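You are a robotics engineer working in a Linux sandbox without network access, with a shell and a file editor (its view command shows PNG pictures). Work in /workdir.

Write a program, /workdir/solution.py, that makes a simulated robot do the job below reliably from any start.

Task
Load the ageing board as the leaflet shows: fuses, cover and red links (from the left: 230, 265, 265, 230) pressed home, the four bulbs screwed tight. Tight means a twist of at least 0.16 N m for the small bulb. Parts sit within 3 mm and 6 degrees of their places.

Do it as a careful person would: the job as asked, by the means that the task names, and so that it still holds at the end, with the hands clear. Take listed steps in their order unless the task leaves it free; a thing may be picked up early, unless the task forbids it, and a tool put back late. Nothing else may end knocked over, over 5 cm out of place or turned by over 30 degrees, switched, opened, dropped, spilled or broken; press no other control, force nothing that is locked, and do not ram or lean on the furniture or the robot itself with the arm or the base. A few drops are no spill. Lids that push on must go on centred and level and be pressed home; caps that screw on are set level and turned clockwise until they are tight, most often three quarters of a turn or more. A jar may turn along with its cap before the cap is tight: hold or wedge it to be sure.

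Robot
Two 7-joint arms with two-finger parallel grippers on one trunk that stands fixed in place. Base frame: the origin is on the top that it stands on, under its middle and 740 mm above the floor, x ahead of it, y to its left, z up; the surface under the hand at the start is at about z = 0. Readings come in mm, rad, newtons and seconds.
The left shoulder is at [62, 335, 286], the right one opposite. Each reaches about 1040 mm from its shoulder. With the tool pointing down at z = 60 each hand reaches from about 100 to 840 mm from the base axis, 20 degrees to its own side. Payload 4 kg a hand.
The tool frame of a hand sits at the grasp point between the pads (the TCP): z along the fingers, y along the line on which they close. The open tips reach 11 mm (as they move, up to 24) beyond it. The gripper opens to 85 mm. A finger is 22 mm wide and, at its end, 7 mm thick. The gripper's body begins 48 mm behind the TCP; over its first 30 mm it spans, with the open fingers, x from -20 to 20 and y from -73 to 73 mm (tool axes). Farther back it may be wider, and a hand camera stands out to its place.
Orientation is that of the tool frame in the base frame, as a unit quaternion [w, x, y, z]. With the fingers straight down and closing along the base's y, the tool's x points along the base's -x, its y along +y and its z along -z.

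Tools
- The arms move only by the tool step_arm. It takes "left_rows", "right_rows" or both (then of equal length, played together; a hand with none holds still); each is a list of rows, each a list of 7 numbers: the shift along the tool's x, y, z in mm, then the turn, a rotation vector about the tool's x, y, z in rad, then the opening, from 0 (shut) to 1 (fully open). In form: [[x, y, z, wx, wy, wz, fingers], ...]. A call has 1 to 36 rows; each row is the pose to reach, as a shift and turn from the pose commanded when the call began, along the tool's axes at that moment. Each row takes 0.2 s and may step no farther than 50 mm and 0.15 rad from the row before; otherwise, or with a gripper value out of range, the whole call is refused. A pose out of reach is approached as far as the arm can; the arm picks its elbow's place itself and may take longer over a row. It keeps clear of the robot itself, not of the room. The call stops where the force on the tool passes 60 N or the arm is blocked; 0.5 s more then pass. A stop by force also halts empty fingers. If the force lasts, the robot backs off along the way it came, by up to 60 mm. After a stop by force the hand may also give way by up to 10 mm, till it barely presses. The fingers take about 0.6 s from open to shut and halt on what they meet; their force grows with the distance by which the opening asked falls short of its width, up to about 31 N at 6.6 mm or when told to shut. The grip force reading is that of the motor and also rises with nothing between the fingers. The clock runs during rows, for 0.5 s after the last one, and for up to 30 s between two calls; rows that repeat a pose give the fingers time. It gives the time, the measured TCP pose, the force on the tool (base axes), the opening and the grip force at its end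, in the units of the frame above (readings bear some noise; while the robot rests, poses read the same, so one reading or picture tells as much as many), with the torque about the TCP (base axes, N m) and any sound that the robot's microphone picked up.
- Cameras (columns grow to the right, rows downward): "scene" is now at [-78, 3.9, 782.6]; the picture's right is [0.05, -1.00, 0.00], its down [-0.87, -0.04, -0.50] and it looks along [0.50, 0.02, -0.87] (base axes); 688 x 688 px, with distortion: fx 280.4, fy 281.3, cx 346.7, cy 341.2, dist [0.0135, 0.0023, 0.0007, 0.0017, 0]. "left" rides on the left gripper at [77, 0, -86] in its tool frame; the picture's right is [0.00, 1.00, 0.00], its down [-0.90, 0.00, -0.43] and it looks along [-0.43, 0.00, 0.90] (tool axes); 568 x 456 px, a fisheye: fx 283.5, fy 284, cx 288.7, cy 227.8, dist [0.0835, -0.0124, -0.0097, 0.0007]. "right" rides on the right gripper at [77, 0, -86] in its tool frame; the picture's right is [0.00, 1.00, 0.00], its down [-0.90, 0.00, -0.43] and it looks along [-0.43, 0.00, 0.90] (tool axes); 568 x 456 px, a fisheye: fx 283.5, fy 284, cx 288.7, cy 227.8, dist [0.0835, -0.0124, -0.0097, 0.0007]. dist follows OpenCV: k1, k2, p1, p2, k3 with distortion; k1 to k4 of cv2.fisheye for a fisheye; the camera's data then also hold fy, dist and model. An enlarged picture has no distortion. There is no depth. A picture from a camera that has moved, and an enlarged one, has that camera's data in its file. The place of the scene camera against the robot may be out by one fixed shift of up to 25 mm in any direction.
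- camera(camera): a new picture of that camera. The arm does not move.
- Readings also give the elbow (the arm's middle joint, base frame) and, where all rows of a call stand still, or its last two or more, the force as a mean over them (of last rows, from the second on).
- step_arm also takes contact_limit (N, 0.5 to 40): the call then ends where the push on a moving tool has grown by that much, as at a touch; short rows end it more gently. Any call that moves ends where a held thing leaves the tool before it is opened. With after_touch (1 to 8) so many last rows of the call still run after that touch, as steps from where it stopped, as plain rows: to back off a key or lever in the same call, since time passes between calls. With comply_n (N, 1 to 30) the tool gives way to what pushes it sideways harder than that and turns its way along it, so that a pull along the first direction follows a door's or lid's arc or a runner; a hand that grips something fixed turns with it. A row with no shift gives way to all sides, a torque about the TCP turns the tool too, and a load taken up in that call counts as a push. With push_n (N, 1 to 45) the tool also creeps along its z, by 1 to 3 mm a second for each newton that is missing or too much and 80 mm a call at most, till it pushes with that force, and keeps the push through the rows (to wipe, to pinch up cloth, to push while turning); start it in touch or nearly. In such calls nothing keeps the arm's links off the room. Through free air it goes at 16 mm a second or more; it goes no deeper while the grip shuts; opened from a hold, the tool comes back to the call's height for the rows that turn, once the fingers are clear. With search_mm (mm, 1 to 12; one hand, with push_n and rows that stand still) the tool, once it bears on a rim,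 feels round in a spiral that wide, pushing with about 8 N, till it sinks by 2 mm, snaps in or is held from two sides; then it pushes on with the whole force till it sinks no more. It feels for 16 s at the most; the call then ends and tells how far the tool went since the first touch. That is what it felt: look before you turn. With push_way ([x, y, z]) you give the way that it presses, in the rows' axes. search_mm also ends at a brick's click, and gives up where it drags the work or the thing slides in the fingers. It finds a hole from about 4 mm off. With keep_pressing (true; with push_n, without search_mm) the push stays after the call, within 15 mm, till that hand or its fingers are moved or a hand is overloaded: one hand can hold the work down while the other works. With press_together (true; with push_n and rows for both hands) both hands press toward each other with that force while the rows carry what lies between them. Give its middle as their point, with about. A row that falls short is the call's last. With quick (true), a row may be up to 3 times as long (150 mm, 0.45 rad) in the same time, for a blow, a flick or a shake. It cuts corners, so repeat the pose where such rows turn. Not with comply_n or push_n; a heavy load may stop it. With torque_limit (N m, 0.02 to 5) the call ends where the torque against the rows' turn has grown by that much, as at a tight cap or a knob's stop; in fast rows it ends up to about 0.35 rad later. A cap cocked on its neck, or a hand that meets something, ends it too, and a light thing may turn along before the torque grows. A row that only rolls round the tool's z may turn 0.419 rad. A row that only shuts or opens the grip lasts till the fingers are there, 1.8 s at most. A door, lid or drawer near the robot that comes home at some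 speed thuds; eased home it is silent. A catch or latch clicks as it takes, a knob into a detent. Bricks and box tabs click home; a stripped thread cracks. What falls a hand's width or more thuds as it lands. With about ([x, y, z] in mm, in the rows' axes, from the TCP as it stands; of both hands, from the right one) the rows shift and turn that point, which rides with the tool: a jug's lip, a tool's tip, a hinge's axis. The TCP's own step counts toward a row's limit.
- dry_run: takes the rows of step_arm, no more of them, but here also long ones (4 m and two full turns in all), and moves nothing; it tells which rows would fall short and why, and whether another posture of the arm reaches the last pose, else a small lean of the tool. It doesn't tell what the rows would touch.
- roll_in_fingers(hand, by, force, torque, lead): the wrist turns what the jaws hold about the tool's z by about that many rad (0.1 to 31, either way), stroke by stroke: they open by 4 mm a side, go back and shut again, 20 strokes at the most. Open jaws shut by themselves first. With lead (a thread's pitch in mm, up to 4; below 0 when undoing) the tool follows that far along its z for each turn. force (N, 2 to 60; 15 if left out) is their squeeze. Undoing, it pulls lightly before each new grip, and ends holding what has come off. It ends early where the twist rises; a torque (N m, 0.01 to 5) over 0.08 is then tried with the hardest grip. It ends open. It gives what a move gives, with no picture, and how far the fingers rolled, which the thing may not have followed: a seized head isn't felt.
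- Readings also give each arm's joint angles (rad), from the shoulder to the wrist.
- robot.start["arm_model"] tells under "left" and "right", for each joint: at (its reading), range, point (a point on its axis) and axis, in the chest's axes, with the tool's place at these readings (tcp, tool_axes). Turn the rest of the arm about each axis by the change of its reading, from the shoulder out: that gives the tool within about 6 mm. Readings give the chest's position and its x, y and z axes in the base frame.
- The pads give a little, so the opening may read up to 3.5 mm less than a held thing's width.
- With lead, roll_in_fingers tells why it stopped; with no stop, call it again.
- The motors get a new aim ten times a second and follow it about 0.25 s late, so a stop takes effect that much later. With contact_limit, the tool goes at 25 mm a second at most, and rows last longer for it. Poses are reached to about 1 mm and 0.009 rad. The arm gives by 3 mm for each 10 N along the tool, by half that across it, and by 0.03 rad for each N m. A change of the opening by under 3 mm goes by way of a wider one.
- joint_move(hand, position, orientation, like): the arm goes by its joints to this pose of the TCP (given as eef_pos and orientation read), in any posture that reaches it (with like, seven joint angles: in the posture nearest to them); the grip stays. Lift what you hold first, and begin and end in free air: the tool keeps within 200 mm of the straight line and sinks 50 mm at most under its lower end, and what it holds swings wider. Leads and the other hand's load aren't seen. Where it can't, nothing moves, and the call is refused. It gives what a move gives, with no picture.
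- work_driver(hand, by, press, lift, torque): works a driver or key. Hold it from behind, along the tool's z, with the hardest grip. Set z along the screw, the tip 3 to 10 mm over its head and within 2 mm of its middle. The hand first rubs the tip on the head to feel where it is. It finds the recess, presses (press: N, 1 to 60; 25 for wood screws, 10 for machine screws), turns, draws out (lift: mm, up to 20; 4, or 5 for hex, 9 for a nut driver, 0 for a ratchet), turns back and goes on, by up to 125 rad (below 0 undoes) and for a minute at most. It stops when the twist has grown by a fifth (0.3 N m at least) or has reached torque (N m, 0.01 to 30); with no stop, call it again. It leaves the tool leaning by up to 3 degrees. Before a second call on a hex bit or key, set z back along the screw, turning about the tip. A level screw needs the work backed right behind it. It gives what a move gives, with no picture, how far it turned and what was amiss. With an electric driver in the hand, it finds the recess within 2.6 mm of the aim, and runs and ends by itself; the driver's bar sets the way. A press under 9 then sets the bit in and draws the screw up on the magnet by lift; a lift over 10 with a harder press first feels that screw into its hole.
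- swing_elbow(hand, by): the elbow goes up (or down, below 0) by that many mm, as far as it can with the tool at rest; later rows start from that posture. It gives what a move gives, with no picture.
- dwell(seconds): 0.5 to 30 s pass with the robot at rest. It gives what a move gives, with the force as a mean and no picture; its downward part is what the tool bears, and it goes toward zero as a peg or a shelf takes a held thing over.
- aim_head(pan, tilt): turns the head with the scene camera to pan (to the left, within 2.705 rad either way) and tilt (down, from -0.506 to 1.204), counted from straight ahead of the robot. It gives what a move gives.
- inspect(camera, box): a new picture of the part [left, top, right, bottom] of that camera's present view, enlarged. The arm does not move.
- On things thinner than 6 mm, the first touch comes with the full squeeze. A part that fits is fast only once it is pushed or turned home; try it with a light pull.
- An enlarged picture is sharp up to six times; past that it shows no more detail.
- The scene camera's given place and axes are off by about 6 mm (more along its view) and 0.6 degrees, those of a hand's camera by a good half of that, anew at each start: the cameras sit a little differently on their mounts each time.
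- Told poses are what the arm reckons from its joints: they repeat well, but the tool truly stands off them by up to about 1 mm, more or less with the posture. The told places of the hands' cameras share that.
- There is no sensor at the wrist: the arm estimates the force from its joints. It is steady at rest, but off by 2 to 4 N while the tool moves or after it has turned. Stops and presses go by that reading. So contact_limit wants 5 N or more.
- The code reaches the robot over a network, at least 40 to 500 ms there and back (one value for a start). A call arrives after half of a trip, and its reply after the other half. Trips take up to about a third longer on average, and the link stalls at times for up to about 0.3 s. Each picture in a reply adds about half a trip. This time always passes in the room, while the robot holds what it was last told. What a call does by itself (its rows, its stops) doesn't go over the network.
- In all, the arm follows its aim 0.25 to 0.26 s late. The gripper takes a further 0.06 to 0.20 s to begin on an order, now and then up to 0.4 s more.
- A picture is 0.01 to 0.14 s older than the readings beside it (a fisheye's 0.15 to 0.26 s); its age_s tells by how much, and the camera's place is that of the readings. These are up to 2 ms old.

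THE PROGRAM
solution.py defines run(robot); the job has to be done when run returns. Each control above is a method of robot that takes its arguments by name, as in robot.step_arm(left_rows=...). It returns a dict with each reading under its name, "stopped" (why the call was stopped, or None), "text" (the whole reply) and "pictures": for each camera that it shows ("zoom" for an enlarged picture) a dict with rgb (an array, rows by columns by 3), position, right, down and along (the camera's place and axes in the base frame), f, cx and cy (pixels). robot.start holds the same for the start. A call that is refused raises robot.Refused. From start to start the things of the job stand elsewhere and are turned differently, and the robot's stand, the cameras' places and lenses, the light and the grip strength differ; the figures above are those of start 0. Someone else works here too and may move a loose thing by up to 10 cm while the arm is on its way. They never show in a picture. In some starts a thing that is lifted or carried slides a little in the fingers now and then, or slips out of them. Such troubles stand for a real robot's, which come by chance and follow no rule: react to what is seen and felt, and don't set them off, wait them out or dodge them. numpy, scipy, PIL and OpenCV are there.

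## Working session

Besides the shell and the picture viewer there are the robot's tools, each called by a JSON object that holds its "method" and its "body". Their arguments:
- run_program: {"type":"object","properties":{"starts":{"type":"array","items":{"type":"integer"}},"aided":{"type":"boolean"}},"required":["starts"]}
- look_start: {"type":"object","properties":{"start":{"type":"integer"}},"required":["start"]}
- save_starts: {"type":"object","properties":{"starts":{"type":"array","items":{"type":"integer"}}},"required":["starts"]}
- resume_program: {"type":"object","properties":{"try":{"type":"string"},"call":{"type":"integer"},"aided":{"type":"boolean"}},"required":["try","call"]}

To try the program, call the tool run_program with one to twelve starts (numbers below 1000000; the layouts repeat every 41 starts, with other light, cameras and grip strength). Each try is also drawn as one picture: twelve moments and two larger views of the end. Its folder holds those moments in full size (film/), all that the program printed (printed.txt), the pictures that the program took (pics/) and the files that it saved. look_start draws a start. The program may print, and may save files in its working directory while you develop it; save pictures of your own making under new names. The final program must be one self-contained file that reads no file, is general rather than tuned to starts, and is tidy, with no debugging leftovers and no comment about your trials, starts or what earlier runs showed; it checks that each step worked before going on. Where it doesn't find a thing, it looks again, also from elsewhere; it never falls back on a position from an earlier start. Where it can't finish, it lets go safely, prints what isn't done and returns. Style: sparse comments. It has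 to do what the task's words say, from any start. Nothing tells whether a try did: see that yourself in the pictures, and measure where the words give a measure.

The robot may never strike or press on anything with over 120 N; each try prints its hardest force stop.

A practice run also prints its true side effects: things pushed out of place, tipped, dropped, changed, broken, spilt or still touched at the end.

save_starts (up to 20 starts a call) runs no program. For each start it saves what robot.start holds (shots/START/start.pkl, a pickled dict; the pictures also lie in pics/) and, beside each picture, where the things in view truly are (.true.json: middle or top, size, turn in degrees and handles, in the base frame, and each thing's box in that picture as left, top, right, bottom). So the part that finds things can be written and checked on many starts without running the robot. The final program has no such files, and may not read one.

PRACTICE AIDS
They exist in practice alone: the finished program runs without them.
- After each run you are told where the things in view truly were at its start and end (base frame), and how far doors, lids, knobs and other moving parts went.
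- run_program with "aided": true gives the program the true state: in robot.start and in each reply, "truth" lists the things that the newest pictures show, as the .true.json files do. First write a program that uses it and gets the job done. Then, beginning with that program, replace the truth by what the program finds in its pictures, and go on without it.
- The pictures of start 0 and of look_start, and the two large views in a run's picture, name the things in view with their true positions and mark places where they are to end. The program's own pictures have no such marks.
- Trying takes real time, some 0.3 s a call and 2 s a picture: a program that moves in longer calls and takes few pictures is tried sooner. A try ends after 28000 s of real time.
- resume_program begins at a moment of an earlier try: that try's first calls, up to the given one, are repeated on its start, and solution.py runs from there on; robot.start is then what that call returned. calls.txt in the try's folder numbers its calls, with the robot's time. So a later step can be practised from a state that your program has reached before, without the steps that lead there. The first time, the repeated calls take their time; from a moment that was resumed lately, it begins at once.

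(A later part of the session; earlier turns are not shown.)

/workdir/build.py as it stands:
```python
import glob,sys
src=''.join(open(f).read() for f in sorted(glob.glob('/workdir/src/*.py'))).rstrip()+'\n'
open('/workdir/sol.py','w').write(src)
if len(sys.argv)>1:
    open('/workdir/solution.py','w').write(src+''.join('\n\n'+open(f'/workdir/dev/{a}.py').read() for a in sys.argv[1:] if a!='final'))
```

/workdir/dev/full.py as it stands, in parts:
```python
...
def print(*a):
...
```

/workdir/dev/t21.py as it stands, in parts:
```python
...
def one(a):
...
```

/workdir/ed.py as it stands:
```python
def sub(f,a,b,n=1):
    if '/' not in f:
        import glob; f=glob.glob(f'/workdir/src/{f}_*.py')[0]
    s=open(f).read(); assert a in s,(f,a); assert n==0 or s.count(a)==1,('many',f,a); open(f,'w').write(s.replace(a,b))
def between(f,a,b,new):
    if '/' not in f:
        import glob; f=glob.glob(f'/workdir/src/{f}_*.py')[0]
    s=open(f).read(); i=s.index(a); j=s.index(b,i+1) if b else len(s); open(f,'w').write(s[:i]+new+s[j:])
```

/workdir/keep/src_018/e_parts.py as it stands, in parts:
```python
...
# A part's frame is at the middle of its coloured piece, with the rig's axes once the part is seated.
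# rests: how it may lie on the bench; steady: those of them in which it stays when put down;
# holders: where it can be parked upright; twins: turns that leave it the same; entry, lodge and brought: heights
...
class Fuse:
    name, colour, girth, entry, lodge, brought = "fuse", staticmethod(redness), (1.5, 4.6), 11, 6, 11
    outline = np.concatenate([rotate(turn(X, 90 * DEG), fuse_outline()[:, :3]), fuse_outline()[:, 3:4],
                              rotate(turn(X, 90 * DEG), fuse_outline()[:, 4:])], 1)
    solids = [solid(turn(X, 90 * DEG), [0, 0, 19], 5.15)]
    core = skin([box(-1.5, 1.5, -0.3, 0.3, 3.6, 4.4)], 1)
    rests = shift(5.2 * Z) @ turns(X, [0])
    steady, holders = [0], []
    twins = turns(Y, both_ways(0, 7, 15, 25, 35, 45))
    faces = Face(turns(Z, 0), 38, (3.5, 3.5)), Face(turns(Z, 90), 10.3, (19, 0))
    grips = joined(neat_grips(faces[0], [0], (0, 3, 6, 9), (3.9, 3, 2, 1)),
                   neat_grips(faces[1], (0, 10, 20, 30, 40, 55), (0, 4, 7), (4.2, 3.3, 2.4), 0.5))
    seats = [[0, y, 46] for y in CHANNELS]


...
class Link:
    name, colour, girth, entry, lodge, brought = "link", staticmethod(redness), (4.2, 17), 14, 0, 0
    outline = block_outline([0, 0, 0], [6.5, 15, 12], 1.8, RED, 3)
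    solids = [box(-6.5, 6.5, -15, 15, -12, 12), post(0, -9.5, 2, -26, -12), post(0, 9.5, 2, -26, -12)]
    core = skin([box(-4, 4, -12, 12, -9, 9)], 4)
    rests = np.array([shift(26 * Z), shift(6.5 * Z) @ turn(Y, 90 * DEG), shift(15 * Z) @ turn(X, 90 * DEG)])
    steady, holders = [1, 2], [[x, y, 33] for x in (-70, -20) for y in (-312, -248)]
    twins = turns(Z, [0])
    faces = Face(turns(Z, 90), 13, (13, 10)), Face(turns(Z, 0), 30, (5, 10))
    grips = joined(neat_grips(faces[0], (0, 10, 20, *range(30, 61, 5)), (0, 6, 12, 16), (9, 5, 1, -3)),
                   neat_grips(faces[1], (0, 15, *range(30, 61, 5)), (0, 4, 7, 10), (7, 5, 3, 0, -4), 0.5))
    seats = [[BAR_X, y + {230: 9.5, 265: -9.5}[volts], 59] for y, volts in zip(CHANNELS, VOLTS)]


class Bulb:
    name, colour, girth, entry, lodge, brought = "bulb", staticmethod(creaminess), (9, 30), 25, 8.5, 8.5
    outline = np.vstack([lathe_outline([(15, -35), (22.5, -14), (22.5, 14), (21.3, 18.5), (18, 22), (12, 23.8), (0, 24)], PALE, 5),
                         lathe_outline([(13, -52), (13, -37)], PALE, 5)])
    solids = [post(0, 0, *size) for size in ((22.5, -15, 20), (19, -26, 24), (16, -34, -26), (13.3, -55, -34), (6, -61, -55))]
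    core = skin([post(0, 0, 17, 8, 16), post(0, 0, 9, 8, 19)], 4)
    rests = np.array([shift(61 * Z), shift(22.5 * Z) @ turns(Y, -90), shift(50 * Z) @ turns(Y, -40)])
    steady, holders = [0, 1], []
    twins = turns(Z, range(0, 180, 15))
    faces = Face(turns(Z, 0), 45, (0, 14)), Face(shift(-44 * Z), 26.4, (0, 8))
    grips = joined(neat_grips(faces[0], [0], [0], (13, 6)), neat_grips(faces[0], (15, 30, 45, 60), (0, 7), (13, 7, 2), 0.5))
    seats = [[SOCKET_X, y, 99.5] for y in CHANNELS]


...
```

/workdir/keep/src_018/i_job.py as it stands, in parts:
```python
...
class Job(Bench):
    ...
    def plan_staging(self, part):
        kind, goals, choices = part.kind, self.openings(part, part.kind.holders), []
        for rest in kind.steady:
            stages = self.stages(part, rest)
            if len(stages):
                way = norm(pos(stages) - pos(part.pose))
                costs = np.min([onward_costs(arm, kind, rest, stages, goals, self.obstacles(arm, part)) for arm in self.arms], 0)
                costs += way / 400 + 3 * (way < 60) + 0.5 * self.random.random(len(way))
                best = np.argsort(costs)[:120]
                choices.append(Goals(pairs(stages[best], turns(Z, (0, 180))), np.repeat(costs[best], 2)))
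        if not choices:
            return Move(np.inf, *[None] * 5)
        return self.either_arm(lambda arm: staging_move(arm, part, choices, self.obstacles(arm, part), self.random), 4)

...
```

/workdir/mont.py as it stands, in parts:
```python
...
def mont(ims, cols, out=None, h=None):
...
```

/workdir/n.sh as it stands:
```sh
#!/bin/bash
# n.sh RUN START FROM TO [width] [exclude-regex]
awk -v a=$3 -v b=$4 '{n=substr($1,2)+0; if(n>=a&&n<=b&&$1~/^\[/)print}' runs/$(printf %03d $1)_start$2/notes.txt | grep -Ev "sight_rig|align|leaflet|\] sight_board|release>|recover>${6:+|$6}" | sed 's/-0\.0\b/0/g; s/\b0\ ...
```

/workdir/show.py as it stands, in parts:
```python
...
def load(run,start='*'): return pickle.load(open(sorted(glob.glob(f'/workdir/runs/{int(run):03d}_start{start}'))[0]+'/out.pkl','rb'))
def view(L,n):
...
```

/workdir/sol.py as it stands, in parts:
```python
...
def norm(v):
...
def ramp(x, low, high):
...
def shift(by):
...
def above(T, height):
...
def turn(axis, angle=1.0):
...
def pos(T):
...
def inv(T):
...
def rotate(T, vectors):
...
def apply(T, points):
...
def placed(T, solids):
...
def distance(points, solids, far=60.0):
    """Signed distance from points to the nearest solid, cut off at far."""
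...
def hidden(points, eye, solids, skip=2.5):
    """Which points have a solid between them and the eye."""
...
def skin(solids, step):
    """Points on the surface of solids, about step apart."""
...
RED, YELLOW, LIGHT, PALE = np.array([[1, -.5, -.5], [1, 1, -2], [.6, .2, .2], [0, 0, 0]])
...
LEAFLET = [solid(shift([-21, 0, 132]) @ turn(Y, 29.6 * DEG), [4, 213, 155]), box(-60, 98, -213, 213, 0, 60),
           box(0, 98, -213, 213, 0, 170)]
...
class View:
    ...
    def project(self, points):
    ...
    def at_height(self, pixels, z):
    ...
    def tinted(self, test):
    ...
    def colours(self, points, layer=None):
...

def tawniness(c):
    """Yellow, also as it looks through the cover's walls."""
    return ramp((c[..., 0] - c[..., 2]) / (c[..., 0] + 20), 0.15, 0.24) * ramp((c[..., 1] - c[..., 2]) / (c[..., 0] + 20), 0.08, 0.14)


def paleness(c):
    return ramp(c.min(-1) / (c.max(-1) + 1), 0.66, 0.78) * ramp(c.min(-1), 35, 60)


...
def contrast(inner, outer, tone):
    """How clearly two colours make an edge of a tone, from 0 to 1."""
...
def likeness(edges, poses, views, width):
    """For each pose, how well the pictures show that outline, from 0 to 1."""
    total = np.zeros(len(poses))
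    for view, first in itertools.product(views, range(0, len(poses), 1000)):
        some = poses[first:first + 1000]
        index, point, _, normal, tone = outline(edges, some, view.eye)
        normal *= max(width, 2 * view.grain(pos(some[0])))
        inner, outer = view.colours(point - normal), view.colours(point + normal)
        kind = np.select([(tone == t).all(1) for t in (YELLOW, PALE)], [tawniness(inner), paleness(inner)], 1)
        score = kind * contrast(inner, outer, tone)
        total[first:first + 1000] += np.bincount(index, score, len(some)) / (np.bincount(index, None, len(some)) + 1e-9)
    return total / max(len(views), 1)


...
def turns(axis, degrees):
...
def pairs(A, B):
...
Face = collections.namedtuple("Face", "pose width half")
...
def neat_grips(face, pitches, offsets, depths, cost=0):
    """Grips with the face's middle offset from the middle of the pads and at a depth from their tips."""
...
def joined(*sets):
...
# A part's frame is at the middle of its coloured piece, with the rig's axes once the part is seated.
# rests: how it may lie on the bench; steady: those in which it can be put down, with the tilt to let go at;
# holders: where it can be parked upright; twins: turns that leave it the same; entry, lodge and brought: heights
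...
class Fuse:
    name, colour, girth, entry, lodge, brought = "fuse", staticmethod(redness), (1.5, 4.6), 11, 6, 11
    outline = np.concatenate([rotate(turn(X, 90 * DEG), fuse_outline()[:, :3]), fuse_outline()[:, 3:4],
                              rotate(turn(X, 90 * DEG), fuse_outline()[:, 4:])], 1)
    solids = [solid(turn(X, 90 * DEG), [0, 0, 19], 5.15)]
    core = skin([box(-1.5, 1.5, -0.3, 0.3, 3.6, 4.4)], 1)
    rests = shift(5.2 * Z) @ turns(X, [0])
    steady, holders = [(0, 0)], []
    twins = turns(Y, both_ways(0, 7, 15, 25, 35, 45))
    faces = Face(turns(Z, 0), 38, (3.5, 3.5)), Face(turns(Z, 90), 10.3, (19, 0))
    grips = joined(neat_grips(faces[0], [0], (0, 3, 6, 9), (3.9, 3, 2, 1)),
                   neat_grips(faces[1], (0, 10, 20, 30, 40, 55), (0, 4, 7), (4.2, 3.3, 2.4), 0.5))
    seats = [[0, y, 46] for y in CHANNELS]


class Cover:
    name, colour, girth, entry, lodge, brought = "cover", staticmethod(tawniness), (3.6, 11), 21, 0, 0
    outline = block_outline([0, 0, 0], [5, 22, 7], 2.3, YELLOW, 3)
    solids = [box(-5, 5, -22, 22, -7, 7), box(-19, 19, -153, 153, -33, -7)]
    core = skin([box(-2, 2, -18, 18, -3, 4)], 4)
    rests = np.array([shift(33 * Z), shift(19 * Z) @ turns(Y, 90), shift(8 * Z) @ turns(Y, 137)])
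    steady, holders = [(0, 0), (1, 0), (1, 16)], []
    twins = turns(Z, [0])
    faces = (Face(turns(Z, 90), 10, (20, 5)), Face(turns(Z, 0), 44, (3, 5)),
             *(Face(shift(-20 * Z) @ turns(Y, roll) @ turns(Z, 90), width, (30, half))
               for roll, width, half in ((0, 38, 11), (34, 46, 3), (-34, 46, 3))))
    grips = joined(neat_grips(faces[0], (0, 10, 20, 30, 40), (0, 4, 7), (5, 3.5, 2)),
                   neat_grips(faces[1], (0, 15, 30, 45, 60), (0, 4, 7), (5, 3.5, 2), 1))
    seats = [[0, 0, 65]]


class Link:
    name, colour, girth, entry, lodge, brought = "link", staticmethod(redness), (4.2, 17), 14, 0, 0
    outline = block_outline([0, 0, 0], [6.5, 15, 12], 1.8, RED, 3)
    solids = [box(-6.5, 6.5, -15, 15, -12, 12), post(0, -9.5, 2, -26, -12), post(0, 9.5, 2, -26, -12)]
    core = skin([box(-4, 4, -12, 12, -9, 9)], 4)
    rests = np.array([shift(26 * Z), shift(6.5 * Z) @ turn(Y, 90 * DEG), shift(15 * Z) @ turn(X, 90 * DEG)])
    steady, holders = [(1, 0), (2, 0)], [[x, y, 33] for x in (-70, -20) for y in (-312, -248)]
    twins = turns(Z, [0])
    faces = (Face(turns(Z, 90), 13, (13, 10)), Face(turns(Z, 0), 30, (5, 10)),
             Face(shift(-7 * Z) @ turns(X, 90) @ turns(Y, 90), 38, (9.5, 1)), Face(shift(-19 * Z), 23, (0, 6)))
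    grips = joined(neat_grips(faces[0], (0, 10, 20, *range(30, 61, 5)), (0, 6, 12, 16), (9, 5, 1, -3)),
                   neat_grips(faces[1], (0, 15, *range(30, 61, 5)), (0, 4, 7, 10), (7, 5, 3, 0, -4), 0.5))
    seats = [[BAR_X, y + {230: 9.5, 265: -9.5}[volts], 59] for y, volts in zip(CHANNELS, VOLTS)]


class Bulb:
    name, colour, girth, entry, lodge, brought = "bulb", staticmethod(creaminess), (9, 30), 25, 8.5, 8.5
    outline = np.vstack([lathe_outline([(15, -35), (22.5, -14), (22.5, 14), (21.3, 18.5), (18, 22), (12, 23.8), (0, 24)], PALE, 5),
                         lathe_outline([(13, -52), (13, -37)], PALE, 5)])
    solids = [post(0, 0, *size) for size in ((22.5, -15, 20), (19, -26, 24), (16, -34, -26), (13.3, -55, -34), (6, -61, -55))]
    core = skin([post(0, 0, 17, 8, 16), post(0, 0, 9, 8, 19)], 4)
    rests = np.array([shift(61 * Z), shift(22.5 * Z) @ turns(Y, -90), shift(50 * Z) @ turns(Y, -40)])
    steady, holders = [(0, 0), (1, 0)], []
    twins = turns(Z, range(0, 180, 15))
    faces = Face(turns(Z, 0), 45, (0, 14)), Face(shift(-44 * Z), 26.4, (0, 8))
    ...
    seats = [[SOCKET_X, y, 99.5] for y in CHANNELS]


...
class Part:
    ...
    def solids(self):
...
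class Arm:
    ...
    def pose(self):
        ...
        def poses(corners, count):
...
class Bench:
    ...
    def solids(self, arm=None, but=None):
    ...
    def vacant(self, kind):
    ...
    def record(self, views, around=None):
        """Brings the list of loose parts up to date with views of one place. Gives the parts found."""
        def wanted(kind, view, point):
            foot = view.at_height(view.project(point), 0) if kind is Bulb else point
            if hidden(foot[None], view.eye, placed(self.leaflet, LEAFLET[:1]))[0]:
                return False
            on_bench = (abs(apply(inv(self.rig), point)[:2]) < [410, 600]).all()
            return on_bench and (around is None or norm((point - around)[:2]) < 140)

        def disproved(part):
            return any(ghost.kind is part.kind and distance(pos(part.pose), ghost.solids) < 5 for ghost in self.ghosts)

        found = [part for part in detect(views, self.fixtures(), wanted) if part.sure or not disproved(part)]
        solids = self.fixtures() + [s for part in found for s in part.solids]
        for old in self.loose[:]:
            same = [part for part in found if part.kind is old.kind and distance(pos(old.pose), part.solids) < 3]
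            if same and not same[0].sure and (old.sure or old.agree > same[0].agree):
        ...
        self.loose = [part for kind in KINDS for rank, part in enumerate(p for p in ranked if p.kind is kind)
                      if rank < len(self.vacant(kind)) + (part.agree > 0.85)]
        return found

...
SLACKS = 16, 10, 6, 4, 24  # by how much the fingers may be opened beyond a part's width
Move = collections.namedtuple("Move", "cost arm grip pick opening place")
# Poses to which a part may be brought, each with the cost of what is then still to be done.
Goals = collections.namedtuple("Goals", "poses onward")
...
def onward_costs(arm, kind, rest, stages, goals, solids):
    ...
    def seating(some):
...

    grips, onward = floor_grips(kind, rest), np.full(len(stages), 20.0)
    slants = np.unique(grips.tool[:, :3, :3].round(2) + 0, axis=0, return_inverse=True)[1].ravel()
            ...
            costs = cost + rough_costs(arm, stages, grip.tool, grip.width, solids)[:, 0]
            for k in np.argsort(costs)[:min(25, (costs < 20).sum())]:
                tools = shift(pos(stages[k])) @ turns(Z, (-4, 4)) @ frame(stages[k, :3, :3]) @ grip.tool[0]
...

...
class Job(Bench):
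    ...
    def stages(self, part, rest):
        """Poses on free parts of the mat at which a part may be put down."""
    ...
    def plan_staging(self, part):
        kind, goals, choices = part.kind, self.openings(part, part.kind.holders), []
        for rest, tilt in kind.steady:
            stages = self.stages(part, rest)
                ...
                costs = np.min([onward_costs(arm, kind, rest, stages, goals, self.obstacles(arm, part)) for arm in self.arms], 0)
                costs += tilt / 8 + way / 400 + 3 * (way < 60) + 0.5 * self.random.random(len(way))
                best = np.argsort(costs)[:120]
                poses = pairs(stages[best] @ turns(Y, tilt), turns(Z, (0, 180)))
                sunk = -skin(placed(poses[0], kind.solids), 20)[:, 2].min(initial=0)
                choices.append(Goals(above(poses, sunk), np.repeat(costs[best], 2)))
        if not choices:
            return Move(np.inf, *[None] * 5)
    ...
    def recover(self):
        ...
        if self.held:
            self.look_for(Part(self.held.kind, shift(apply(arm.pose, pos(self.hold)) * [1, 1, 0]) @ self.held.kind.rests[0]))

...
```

```bash
cd /workdir && ./n.sh 19 104 283 314 170; python3 show.py 19:104 c 289 297 | cut -c1-170; cat vv.py; python3 vv.py 4 340 19:104:80,81,82,83 19:108:52,53,54 19:102:57,58,59 19:75:65,66
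```

```text
[283 v79] record cover[475.8 381.5 8.5 -86.6 112.7 34.1] 1.00S
[283 v79] plan_seating False
[283 v79] plan_staging left cost 17.6 g1.2 w46 open 62 lean 9,40 to [446. 360. 19.]
[283 v79] pick> cover[475.8 381.5 8.5 -86.6 112.7 34.1] 1.00
[286 v80] fit approach [-0.5 0.1 0. ] 0.2 [0.97]
[289 v80] ease short 1.1 at [470.2 365.5 40.6] F [0.6 1.3 0.5]
[292 v80] ease short 0.6 at [470.9 366.8 72.3] F [0.1 -1 -0.4]
[292 v80] pick gap 46.4 cover[475.3 381.6 8.5 -86.8 112.6 34.2] 1.00 hold [-0.2 -11.2 34.3 26.4 -26.9 87.2]
[292 v80] put_down> 
[295 v80] ease short 0.9 at [444.9 390.7 37.1] F [-0.1 -0.6 -0.9]
[297 v80] ease short 0.8 at [445.1 414.6 64.9] F [0.5 -0.1 -1.4]
[297 v80] examine> cover[444.9 360.1 18.3 80.7 81.2 -61.1] 1.00
[302 v82] record cover[444.2 354.2 8.5 102 102.2 -40.2] 0.98S
[302 v82] plan_seating False
[302 v82] plan_staging left cost 9.7 g1.1 w46 open 62 lean 9,40 to [506. 360. 19.]
[302 v82] pick> cover[444.2 354.2 8.5 102 102.2 -40.2] 0.98
[305 v83] fit approach [-0.3 0.1 0. ] 0.2 [1.]
[307 v83] ease short 0.7 at [443.8 370.8 40.9] F [-1.4 -0.1 -0.2]
[309 v83] ease short 0.7 at [444.4 370.9 72.9] F [-0.2 0.5 -0.8]
[309 v83] pick gap 46.4 cover[443.9 354.3 8.5 101.8 102.4 -40.1] 0.98 hold [0.2 11.2 34.5 -26.7 -26.5 -87.1]
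[309 v83] put_down> 
[311 v83] ease short 0.3 at [505.3 390.5 37.7] F [0 1.2 -0.2]
[313 v83] ease short 0.4 at [505.7 413.5 65.6] F [-1 1.4 -1.7]
[313 v83] examine> cover[505.2 359.9 18.3 81.2 81 -61] 0.98
289 l 872.1 3 {'contact_limit': 15} [470.2, 365.5, 40.6] q [-0.1, 0.6, -0.2, 2.0, 0.6, 0.5, -0.3] ez 622 F [1, 1, 0] g 61.9 
290 l 873.5 3  [471.3, 366.8, 40.7] q [-0.1, 0.7, -0.2, 2.0, 0.6, 0.5, -0.3] ez 621 F [0, 2, 0] g 61.9 
291 l 875.3 1  [471.3, 366.7, 40.8] q [-0.1, 0.7, -0.2, 2.0, 0.6, 0.5, -0.3] ez 621 F [0, 1, 1] g 46.4 
292 l 877.4 3 {'contact_limit': 30} [470.9, 366.8, 72.3] q [-0.2, 0.6, -0.3, 2.0, 0.5, 0.6, -0.2] ez 637 F [0, -1, 0] g 46.4 
293 l 882.8 23  [439.8, 378.5, 149.6] q [-0.4, 0.6, 0.1, 1.8, -0.5, 1.2, -1.6] ez 641 F [-1, -1, 1] g 46.4 
294 l 885.6 10  [446.3, 390.1, 68.6] q [-0.5, 0.8, 0.2, 1.8, -0.8, 1.2, -2.0] ez 574 F [-3, 0, 2] g 46.4 
295 l 887.6 3 {'contact_limit': 7} [444.9, 390.7, 37.1] q [-0.5, 0.9, 0.2, 1.8, -0.8, 1.1, -1.9] ez 553 F [0, -1, -1] g 46.4 
296 l 889.2 1  [445.0, 390.7, 37.4] q [-0.5, 0.9, 0.2, 1.8, -0.8, 1.1, -1.9] ez 553 F [0, -1, 0] g 58.7 
297 l 891.4 3 {'contact_limit': 30} [445.1, 414.6, 64.9] q [-0.5, 0.8, 0.2, 1.7, -0.7, 1.2, -2.0] ez 566 F [0, 0, -1] g 58.7 
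# vv.py COLS H RUN:START:n,n,.. ...   (n/z = central crop by z)
from show import *
ims=[]
for a in sys.argv[3:]:
    r,s,ns=a.split(':'); L=load(r,s)
    for n in ns.split(','):
        n,_,z=n.partition('/'); im=image(L,int(n),' ')
        if z: h,w=im.shape[:2]; k=int(h/2/float(z)); im=im[h//2-k:h//2+k,w//2-k:w//2+k]
        H=int(sys.argv[2]); im=cv2.resize(im,(im.shape[1]*H//im.shape[0],H),interpolation=cv2.INTER_AREA if im.shape[0]>H else cv2.INTER_CUBIC)
        cv2.putText(im,f'{s}:{n}',(4,16),0,.55,(0,255,255),2); ims.append(im)
mont(ims,int(sys.argv[1]),'/workdir/v/a.png',int(sys.argv[2]))
```

View /workdir/v/a.png

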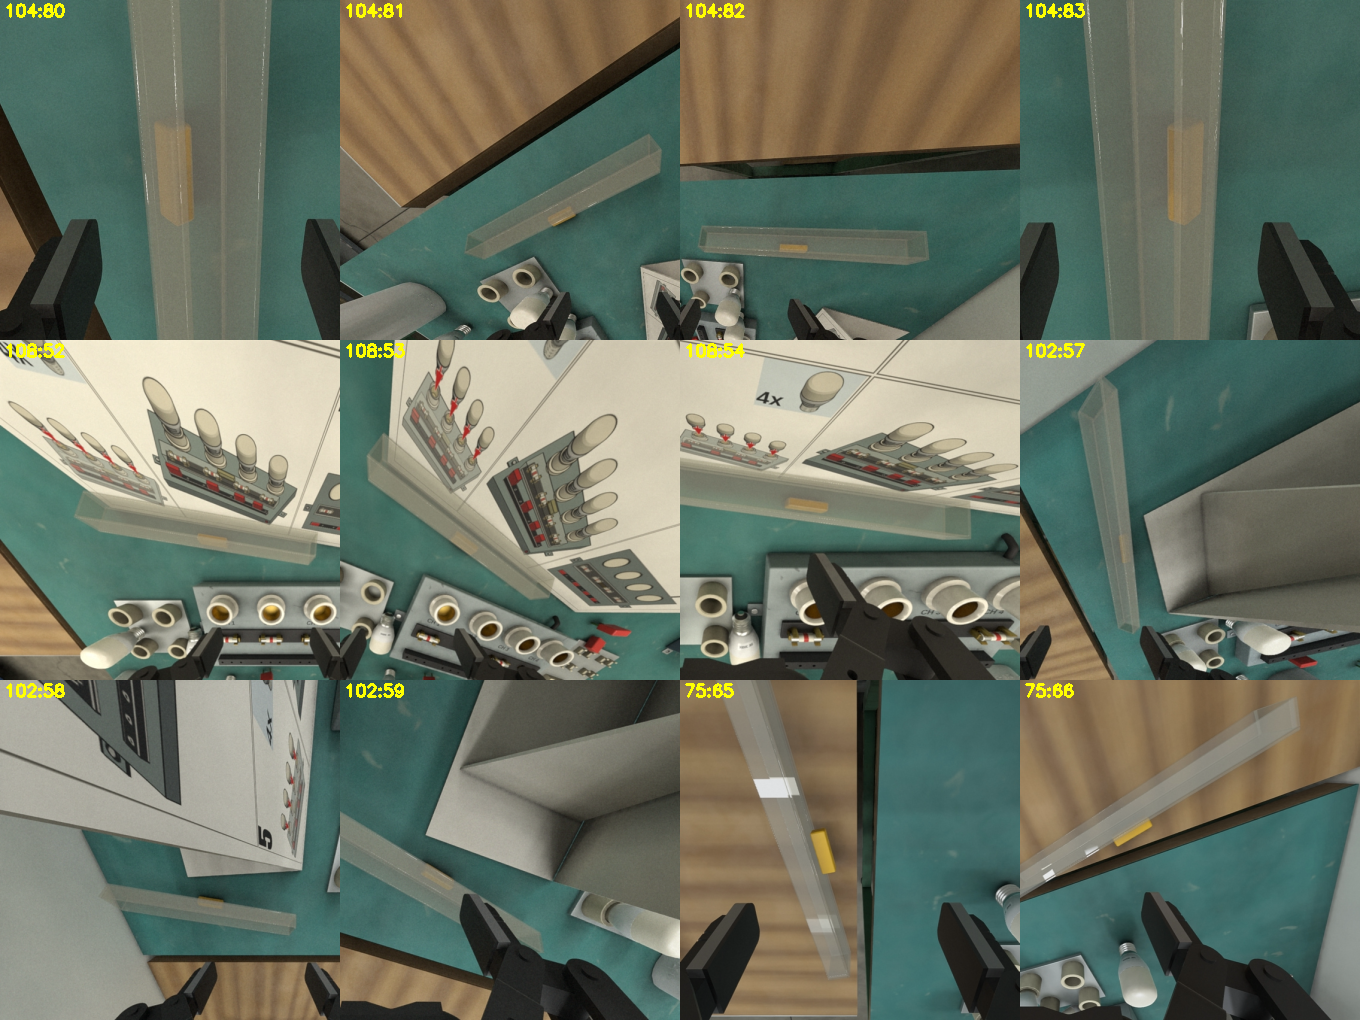

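```bash
cd /workdir && cat > e_tmp.py <<'E'
from ed import *
sub('e','''steady: those in which it can be put down, with the tilt to let go at;''','''steady: those of them in which it stays when put down;''')
sub('e','steady, holders = [(0, 0)], []','steady, holders = [0], []')
sub('e','steady, holders = [(0, 0), (1, 0), (1, 16)], []','steady, holders = [0, 1, 2], []')
sub('e','steady, holders = [(1, 0), (2, 0)], [[','steady, holders = [1, 2], [[')
sub('e','steady, holders = [(0, 0), (1, 0)], []','steady, holders = [0, 1], []')
sub('i','for rest, tilt in kind.steady:','for rest in kind.steady:')
sub('i','''                poses = pairs(stages[best] @ turns(Y, tilt), turns(Z, (0, 180)))
                sunk = -skin(placed(poses[0], kind.solids), 20)[:, 2].min(initial=0)
                choices.append(Goals(above(poses, sunk), np.repeat(costs[best], 2)))
''','''                choices.append(Goals(pairs(stages[best], turns(Z, (0, 180))), np.repeat(costs[best], 2)))
''')
sub('i','tilt / 8 + ','')
between('e','''             *(Face(shift(-20 * Z) @ turns(Y, roll)''','''    grips = joined(neat_grips(faces[0], (0, 10, 20, 30, 40), (0, 4, 7), (5, 3.5, 2)),''','''             *(Face(shift([x, 0, -20]) @ turns(Y, roll) @ turns(Z, 90), width, (20, half)) for x, roll, width, half in
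               ((0, 0, 38, 11), (0, 34, 46, 3), (0, -34, 46, 3), (-15, 90, 26, 2), (15, -90, 26, 2))))
''')
E
python3 e_tmp.py; python3 build.py; cat dev/t23.py; cd dev; timeout 500 python3 t26.py
```

```text
from t21 import *
for a in sys.argv[2:]:
    run,s,upto,ns=a.split(':'); L=load(run,s); b=bench(L,int(s),int(upto)); vs=[view(L,int(n)) for n in ns.split(',')]; S=b.fixtures(); c=np.array(eval(sys.argv[1]),float)
    print(a)
    for v in vs[:1]:
        for px in spots(Cover,v):
            if norm(px-v.project(c))*v.grain(c)>30: continue
            print(' spot',px.round(),v.colours(c).round())
            for g in search(Cover,vs,v,px,S):
                p=measure(Cover,g,vs,S)
                print('  guess',pstr(Part(Cover,g)),'->',pstr(p),'body',fit(COVER_BODY,p.pose,vs,(2,1.2),[1,1,1,.01,.01,.01],S)[1],'handle',fit(Cover.outline,p.pose,vs,(1.5,1.2),[1,1,0,0,0,.03],S)[1],'fill',[round(float(filling(Cover,p.pose,w,S)),2) for w in vs],'gold',[round(float(filling(Cover,p.pose,w,S,goldenness)),2) for w in vs])
(37, -60, 470, 0, 2) clear -6  | Sl26 44/4 g1.1 =12 up0.0 t18 | Dl44 45/45 g1.7 =6 up1.0 t1
(37, -60, 470, 90, 2) clear 4  | Sl26 37/16 g2.9 =12 up0.0 t23 | Dl44 45/45 g1.7 =6 up1.0 t1
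(37, -60, 470, 270, 2) clear 4  | Sl46 6/9 g1.1 =22 up-0.7 t17 | Sl46 8/9 g1.0 =22 up-0.7 t18 | Sl46 8/9 g1.0 =22 up-0.7 t21
(2, 150, 0, 0, 2) clear -6  | Sl46 3/9 g2.8 =27 up-0.7 t32 | Sl46 8/9 g1.0 =22 up-0.7 t31 | Sl26 43/5 g1.1 =9 up0.0 t33
(2, 150, 0, 180, 2) clear 4  | Sl46 7/9 g2.8 =24 up-0.7 t35 | Sl46 7/9 g1.0 =22 up-0.7 t28 | Sl26 38/17 g2.5 =11 up0.0 t29
(2, -150, 0, 0, 2) clear 4  | Sl26 30/0 g3.8 =14 up0.0 t30 | Dr44 45/45 g1.7 =5 up1.0 t1
(2, -150, 0, 180, 2) clear 4  | Sr46 8/9 g1.0 =23 up-0.7 t25 | Sl46 22/22 g1.0 =24 up-0.7 t33 | Sl46 8/9 g1.0 =22 up-0.7 t36
(2, 150, 0, 0, 1) clear -6  | Sl44 0/0 g1.7 =8 up0.0 t29 | Dr44 45/45 g1.7 =5 up1.0 t1
(2, 150, 0, 180, 1) clear 5  | Sl26 0/0 g1.0 =7 up0.0 t25 | Dr44 45/45 g1.7 =5 up1.0 t1
(2, -150, 0, 0, 1) clear 5  | Sl44 22/22 g1.7 =9 up0.0 t32 | Dr44 45/45 g1.7 =5 up1.0 t1
(2, -150, 0, 180, 1) clear 5  | Sl26 1/0 g1.0 =7 up0.0 t23 | Dr44 45/45 g1.7 =5 up1.0 t1
(37, -60, 470, 90, 1) clear 5  | Sl26 0/0 g1.0 =7 up0.0 t13 | Dl44 45/45 g1.7 =6 up1.0 t1
(37, -60, 470, 270, 1) clear 5  | Sl26 1/0 g1.0 =8 up0.0 t18 | Dl44 45/45 g1.7 =6 up1.0 t1
```

```bash
cd /workdir && cat > e_tmp.py <<'E'
from ed import *
sub('i','''                costs += way / 400 + 3 * (way < 60) + 0.5 * self.random.random(len(way))
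''','''                alike = stages[:, :3, 2] @ rotate(turn(Z, self.random.normal()), part.pose[:3, 2])
                costs += 5 * (costs == DEAD_END) * (alike - alike.min())
                costs += way / 400 + 3 * (way < 60) + 0.5 * self.random.random(len(way))
''')
sub('h','np.full(len(stages), 20.0)','np.full(len(stages), DEAD_END)')
sub('h','(costs < 20).sum()','(costs < DEAD_END).sum()')
sub('h','''Move = coll''','''DEAD_END = 20.0  # cost of a place from which a part has to be moved once more
Move = coll''')
E
python3 e_tmp.py; python3 build.py; cd dev; python3 t23.py 410,50,10 19:108:1:52,53 19:108:1:53,52 19:108:1:54,52,53 &  python3 t23.py 517,335,8 19:102:1:57,58 19:102:1:58,57 19:102:1:59,57,58 > /tmp/o; wait; cat /tmp/o
```

```text
19:108:1:52,53
19:108:1:53,52
19:108:1:54,52,53
 spot [212. 276.] [157. 130.  90.]
  guess cover[409, 49, 8] up[-0.5, -0.0, -0.86] 1.00 -> cover[409, 51, 9] up[-0.57, 0.0, -0.82] 0.33S body [0.97 1.   1.  ] handle [1.   0.93 0.97] fill [1.0, 0.31, 0.2] gold [0.0, 0.0, 0.0]
19:102:1:57,58
 spot [170. 344.] [138. 130. 105.]
19:102:1:58,57
 spot [351. 366.] [124. 119. 100.]
19:102:1:59,57,58
```

```bash
cd /workdir/dev && cat > t27.py <<'E'
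from t21 import *
ims=[]
for a,c in [('19:108:52,53,54',(409,51,9)),('19:102:57,58,59',(516,334,8.5)),('19:75:65,66',(443,452,19)),('19:104:81,82',(444,354,8.5)),('19:75:49,50',(206,-37,41))]:
    r,s,ns=a.split(':'); L=load(r,s); c=np.array(c,float)
    for n in ns.split(','):
        v=view(L,int(n)); k=v.colours(c); print(a,n,round(v.blue,2),k.round(),((k[0]-k[2])/(k[0]+20)).round(2),((k[1]-k[2])/(k[0]+20)).round(2),((k[0]-k[1])/(k[0]+20)).round(2))
        u,w=v.project(c); h=70; f=lambda A:cv2.resize(cv2.getRectSubPix(np.uint8(np.clip(A,0,255)),(2*h,2*h),(float(u),float(w))),(200,200),interpolation=0)
        ims+=[f(v.rgb[:,:,::-1]),f(np.dstack([v.tinted(Cover.colour)]*3)*255)]
mont(ims,8,'/workdir/v/a.png',170)
E
python3 t27.py
```

```text
19:108:52,53,54 52 1.09 [163. 149. 129.] 0.18 0.11 0.08
19:108:52,53,54 53 1.09 [148. 138. 119.] 0.18 0.11 0.06
19:108:52,53,54 54 1.09 [156. 129.  90.] 0.37 0.22 0.15
19:102:57,58,59 57 1.0 [135. 129. 107.] 0.18 0.14 0.04
19:102:57,58,59 58 1.0 [125. 119. 100.] 0.17 0.13 0.04
19:102:57,58,59 59 1.0 [133. 127. 108.] 0.17 0.13 0.04
19:75:65,66 65 0.96 [197. 162.  64.] 0.61 0.45 0.16
19:75:65,66 66 0.96 [166. 144.  88.] 0.42 0.3 0.12
19:104:81,82 81 1.07 [134. 120.  98.] 0.23 0.14 0.09
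19:104:81,82 82 1.07 [154. 129.  87.] 0.38 0.24 0.14
19:75:49,50 49 0.96 [134. 118.  79.] 0.36 0.25 0.11
19:75:49,50 50 0.96 [148. 131.  89.] 0.35 0.25 0.1
```

View /workdir/v/a.png

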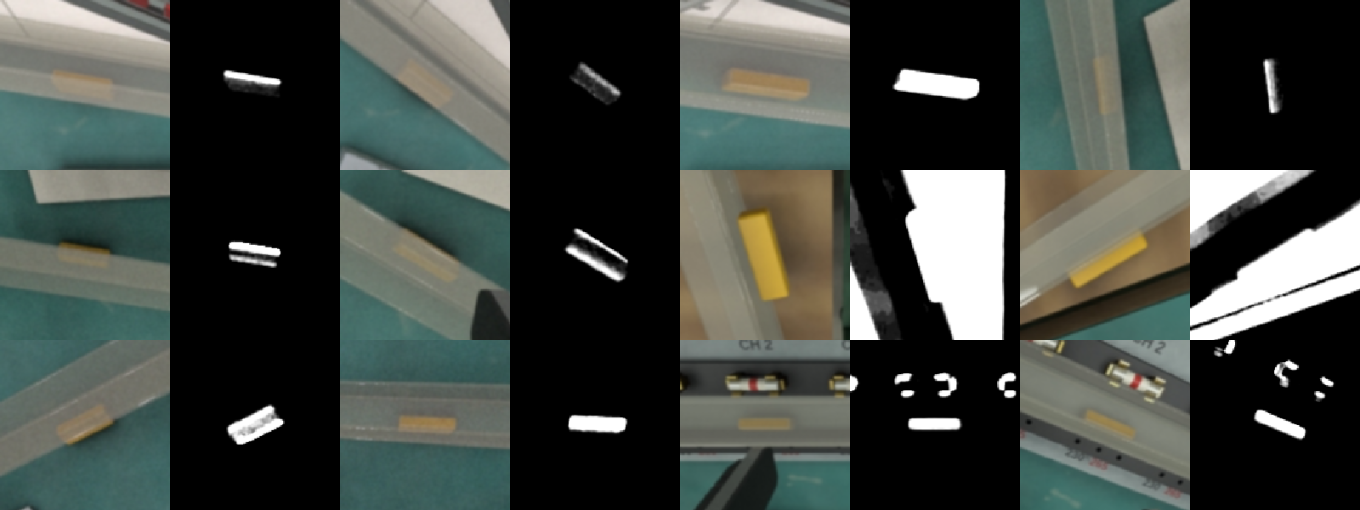

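```bash
cd /workdir && cat > e_tmp.py <<'E'
from ed import *
between('d','def tawniness(','def paleness(','''def tawniness(picture):
    """Narrow patches that are yellower than what is around them, if only faintly."""
    r, g, b = cv2.split(cv2.GaussianBlur(picture, (0, 0), 1))
    yellow = np.maximum((r + g - 2 * b) / (2 * r + 40), 0.03)
    ahead = cv2.morphologyEx(yellow, cv2.MORPH_TOPHAT, np.ones((81, 81)))
    return ramp(ahead - 0.2 * yellow, 0.04, 0.075) * ramp((g - b) / (r + 20), 0.05, 0.1) * (r > g)


''')
sub('d','''        kind = np.select([(tone == t).all(1) for t in (YELLOW, PALE)], [tawniness(inner), paleness(inner)], 1)
        score = kind * contrast(inner, outer, tone)
''','''        score = np.where((tone == PALE).all(1), paleness(inner), 1) * contrast(inner, outer, tone)
''')
between('g','        def wanted(kind','        def disproved','''        def wanted(kind, view, point):
            foot = view.at_height(view.project(point), 0)
            others = [*placed(self.leaflet, LEAFLET[:1]), *(part.solids[0] for part in self.seated if part.kind is kind)]
            if not self.vacant(kind) or hidden((foot if kind is Bulb else point)[None], view.eye, others)[0]:
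                return False
            if any(part.kind is kind is Cover and part.agree > 0.95 and norm(pos(part.pose) - point) > 150 for part in self.loose):
                return False
            on_bench = (abs(apply(inv(self.rig), point)[:2] - [30, 50]) < [380, 650]).all()
            return on_bench and (around is None or norm((point - around)[:2]) < 140)

''')
sub('i','@ self.held.kind.rests[0]))','@ self.held.kind.rests[0], 0.6))')
sub('g','distance(pos(old.pose), part.solids) < 3]','distance(pos(old.pose), part.solids) < (3 if old.sure else 8)]')
sub('g','(part.agree > 0.85)]','(part.agree > 0.85 or kind is Fuse)]')
E
python3 e_tmp.py; python3 build.py; cd dev; python3 t27.py >/dev/null; cat > t28.py <<'E'
from t21 import *
import sol
T={}
def timed(name):
    f=getattr(sol,name)
    def g(kind,*a):
        t=time.process_time(); r=f(kind,*a); r=list(r) if name!='measure' else r; e=T.setdefault((name,kind.name),[0,0]); e[0]+=1; e[1]+=time.process_time()-t; return r
    setattr(sol,name,g)
for n in ('search','measure','spots'): timed(n)
for a in sys.argv[1:]: one(a)
print({k:(v[0],round(v[1],1)) for k,v in T.items()})
E
python3 t28.py 19:108:1:{47,50,52\,53,52\,53\,54} 19:105:1:{40,64,69} > /tmp/o & python3 t28.py 19:102:1:{57\,58,57\,58\,59,98,44} 19:75:1:{65\,66,49\,50,53\,54,83} 19:104:1:101; wait; cat /tmp/o
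```

```text
19:102:1:57,58 cover[516, 334, 9] up[-0.68, -0.0, -0.73] 0.98S t7
19:102:1:57,58,59 cover[516, 334, 9] up[-0.68, -0.0, -0.73] 0.99S t14
19:102:1:98 link[299, -452, 26] up[0.0, 0.0, 1.0] 1.00; link[267, -308, 13] up[1.0, -0.0, -0.0] 0.97; link[4, -159, 24] up[-0.05, -0.31, 0.95] 0.93; cover[236, -13, 48] up[-0.61, 0.26, -0.75] 0.87; cover[237, 42, 51] up[-0.96, 0.2, 0.19] 0.91; cover[232, -165, 57] up[-0.96, -0.29, 0.01] 0.65; cover[220, -51, 66] up[-0.97, 0.15, 0.18] 0.78; cover[376, 480, 27] up[-1.0, 0.0, 0.0] 0.96; bulb[272, 109, 72] up[0.16, -0.0, 0.99] 0.92 t17
19:102:1:44 link[299, -451, 26] up[0.0, -0.0, 1.0] 0.97; link[272, -302, 9] up[1.0, -0.0, 0.0] 1.00; link[11, -168, 31] up[0.0, 0.0, 1.0] 0.97; cover[223, -174, 66] up[-0.98, 0.21, -0.07] 0.60; bulb[264, -208, 60] up[-0.0, 0.0, 1.0] 0.72 t14
19:75:1:65,66  t7
19:75:1:49,50 link[359, -224, 26] up[0.0, -0.0, 1.0] 1.00S; cover[206, -39, 40] up[-0.59, 0.0, -0.81] 0.94S t61
19:75:1:53,54 cover[206, -40, 40] up[-0.59, -0.0, -0.81] 0.99S t37
19:75:1:83 link[143, -481, 26] up[-0.0, -0.0, 1.0] 1.00 t8
19:104:1:101 link[172, -26, 7] up[-1.0, -0.0, 0.0] 0.93; link[94, -63, 26] up[0.0, 0.0, 1.0] 1.00; link[181, -150, 32] up[-0.0, 0.0, 1.0] 0.95; cover[293, 48, 56] up[-0.69, -0.34, -0.64] 0.62; cover[294, -36, 53] up[-0.96, -0.26, -0.0] 0.81; cover[289, -100, 54] up[-0.45, -0.31, -0.84] 0.95; bulb[338, 242, 67] up[0.0, 0.0, 1.0] 0.94; bulb[344, 158, 61] up[-0.0, -0.0, 1.0] 0.97; bulb[160, 171, 61] up[-0.0, -0.0, 1.0] 1.00; bulb[86, 230, 61] up[-0.0, -0.0, 1.0] 1.00; bulb[347, -85, 59] up[0.35, -0.0, 0.94] 0.64 t21
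{('spots', 'link'): (15, 0.2), ('spots', 'fuse'): (15, 0.2), ('spots', 'cover'): (15, 1.3), ('search', 'cover'): (157, 97.3), ('measure', 'cover'): (103, 13.2), ('spots', 'bulb'): (15, 3.0), ('search', 'bulb'): (58, 53.6), ('measure', 'bulb'): (107, 9.6), ('search', 'link'): (13, 4.7), ('measure', 'link'): (21, 1.6)}
19:108:1:47 link[347, -323, 15] up[0.1, 0.92, -0.37] 0.99; link[107, -32, 32] up[-0.0, -0.0, 1.0] 0.97; cover[403, 50, 19] up[-0.99, 0.01, -0.16] 1.00; bulb[189, 117, 22] up[1.0, 0.0, 0.0] 0.96; bulb[80, 65, 61] up[0.0, 0.0, 1.0] 1.00 t22
19:108:1:50 link[389, -293, 26] up[0.0, -0.0, 1.0] 1.00; link[107, -32, 31] up[0.0, 0.0, 1.0] 1.00; cover[410, 51, 9] up[-0.68, -0.0, -0.73] 1.00; bulb[189, 117, 22] up[1.0, 0.0, -0.0] 0.94 t17
19:108:1:52,53 cover[409, 52, 9] up[-0.58, 0.0, -0.82] 0.99S; bulb[238, 240, 67] up[-0.0, -0.0, 1.0] 0.94; bulb[193, 117, 29] up[1.0, 0.0, 0.0] 0.66 t50
19:108:1:52,53,54 cover[409, 51, 9] up[-0.57, 0.0, -0.82] 0.99S; bulb[187, 117, 22] up[1.0, 0.0, -0.0] 0.70 t57
19:105:1:40 cover[365, 435, 33] up[-0.0, -0.0, 1.0] 1.00; bulb[244, 260, 67] up[-0.0, 0.0, 1.0] 0.98; bulb[283, 341, 67] up[0.0, -0.0, 1.0] 0.96; bulb[328, 260, 68] up[-0.0, 0.0, 1.0] 0.95 t5
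19:105:1:64 link[70, -243, 26] up[-0.0, -0.0, 1.0] 1.00; link[119, -152, 26] up[-0.0, 0.0, 1.0] 1.00; cover[371, 434, 33] up[-0.0, -0.0, 1.0] 1.00; bulb[333, 260, 68] up[-0.0, 0.0, 1.0] 0.96; bulb[287, 341, 67] up[-0.0, 0.0, 1.0] 0.83; bulb[247, 259, 65] up[0.0, 0.0, 1.0] 0.95; bulb[363, 95, 71] up[0.71, 0.0, 0.71] 0.62; bulb[-24, 229, 48] up[0.72, 0.0, 0.69] 0.66; bulb[365, 172, 83] up[1.0, 0.0, 0.06] 0.63; bulb[102, 174, 61] up[0.0, -0.0, 1.0] 1.00; bulb[-16, 397, 51] up[0.64, -0.0, 0.77] 0.68; bulb[-56, 81, 22] up[1.0, 0.0, 0.0] 0.66 t17
19:105:1:69 link[412, -2, 26] up[0.0, 0.0, 1.0] 0.88; link[71, -240, 26] up[-0.0, -0.0, 1.0] 0.93; link[120, -152, 26] up[-0.0, -0.0, 1.0] 1.00; cover[372, 434, 33] up[0.0, -0.0, 1.0] 1.00; cover[304, 160, 65] up[-0.98, 0.0, -0.2] 0.79; cover[302, -67, 58] up[-0.99, 0.12, 0.08] 0.87; cover[300, 94, 57] up[-0.95, 0.29, -0.08] 0.77; bulb[288, 342, 67] up[0.21, -0.0, 0.98] 0.86; bulb[332, 258, 64] up[0.09, 0.0, 1.0] 0.95; bulb[249, 261, 67] up[-0.0, -0.0, 1.0] 0.98; bulb[-48, 197, 29] up[1.0, 0.0, -0.0] 0.69; bulb[103, 174, 61] up[0.0, -0.0, 1.0] 0.98; bulb[-54, 116, 22] up[1.0, 0.0, 0.0] 0.73 t20
{('spots', 'link'): (10, 0.4), ('search', 'link'): (11, 2.9), ('measure', 'link'): (18, 1.3), ('spots', 'fuse'): (10, 0.4), ('spots', 'cover'): (10, 1.1), ('search', 'cover'): (129, 96.7), ('measure', 'cover'): (66, 8.2), ('spots', 'bulb'): (10, 2.2), ('search', 'bulb'): (62, 56.0), ('measure', 'bulb'): (163, 15.2)}
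```

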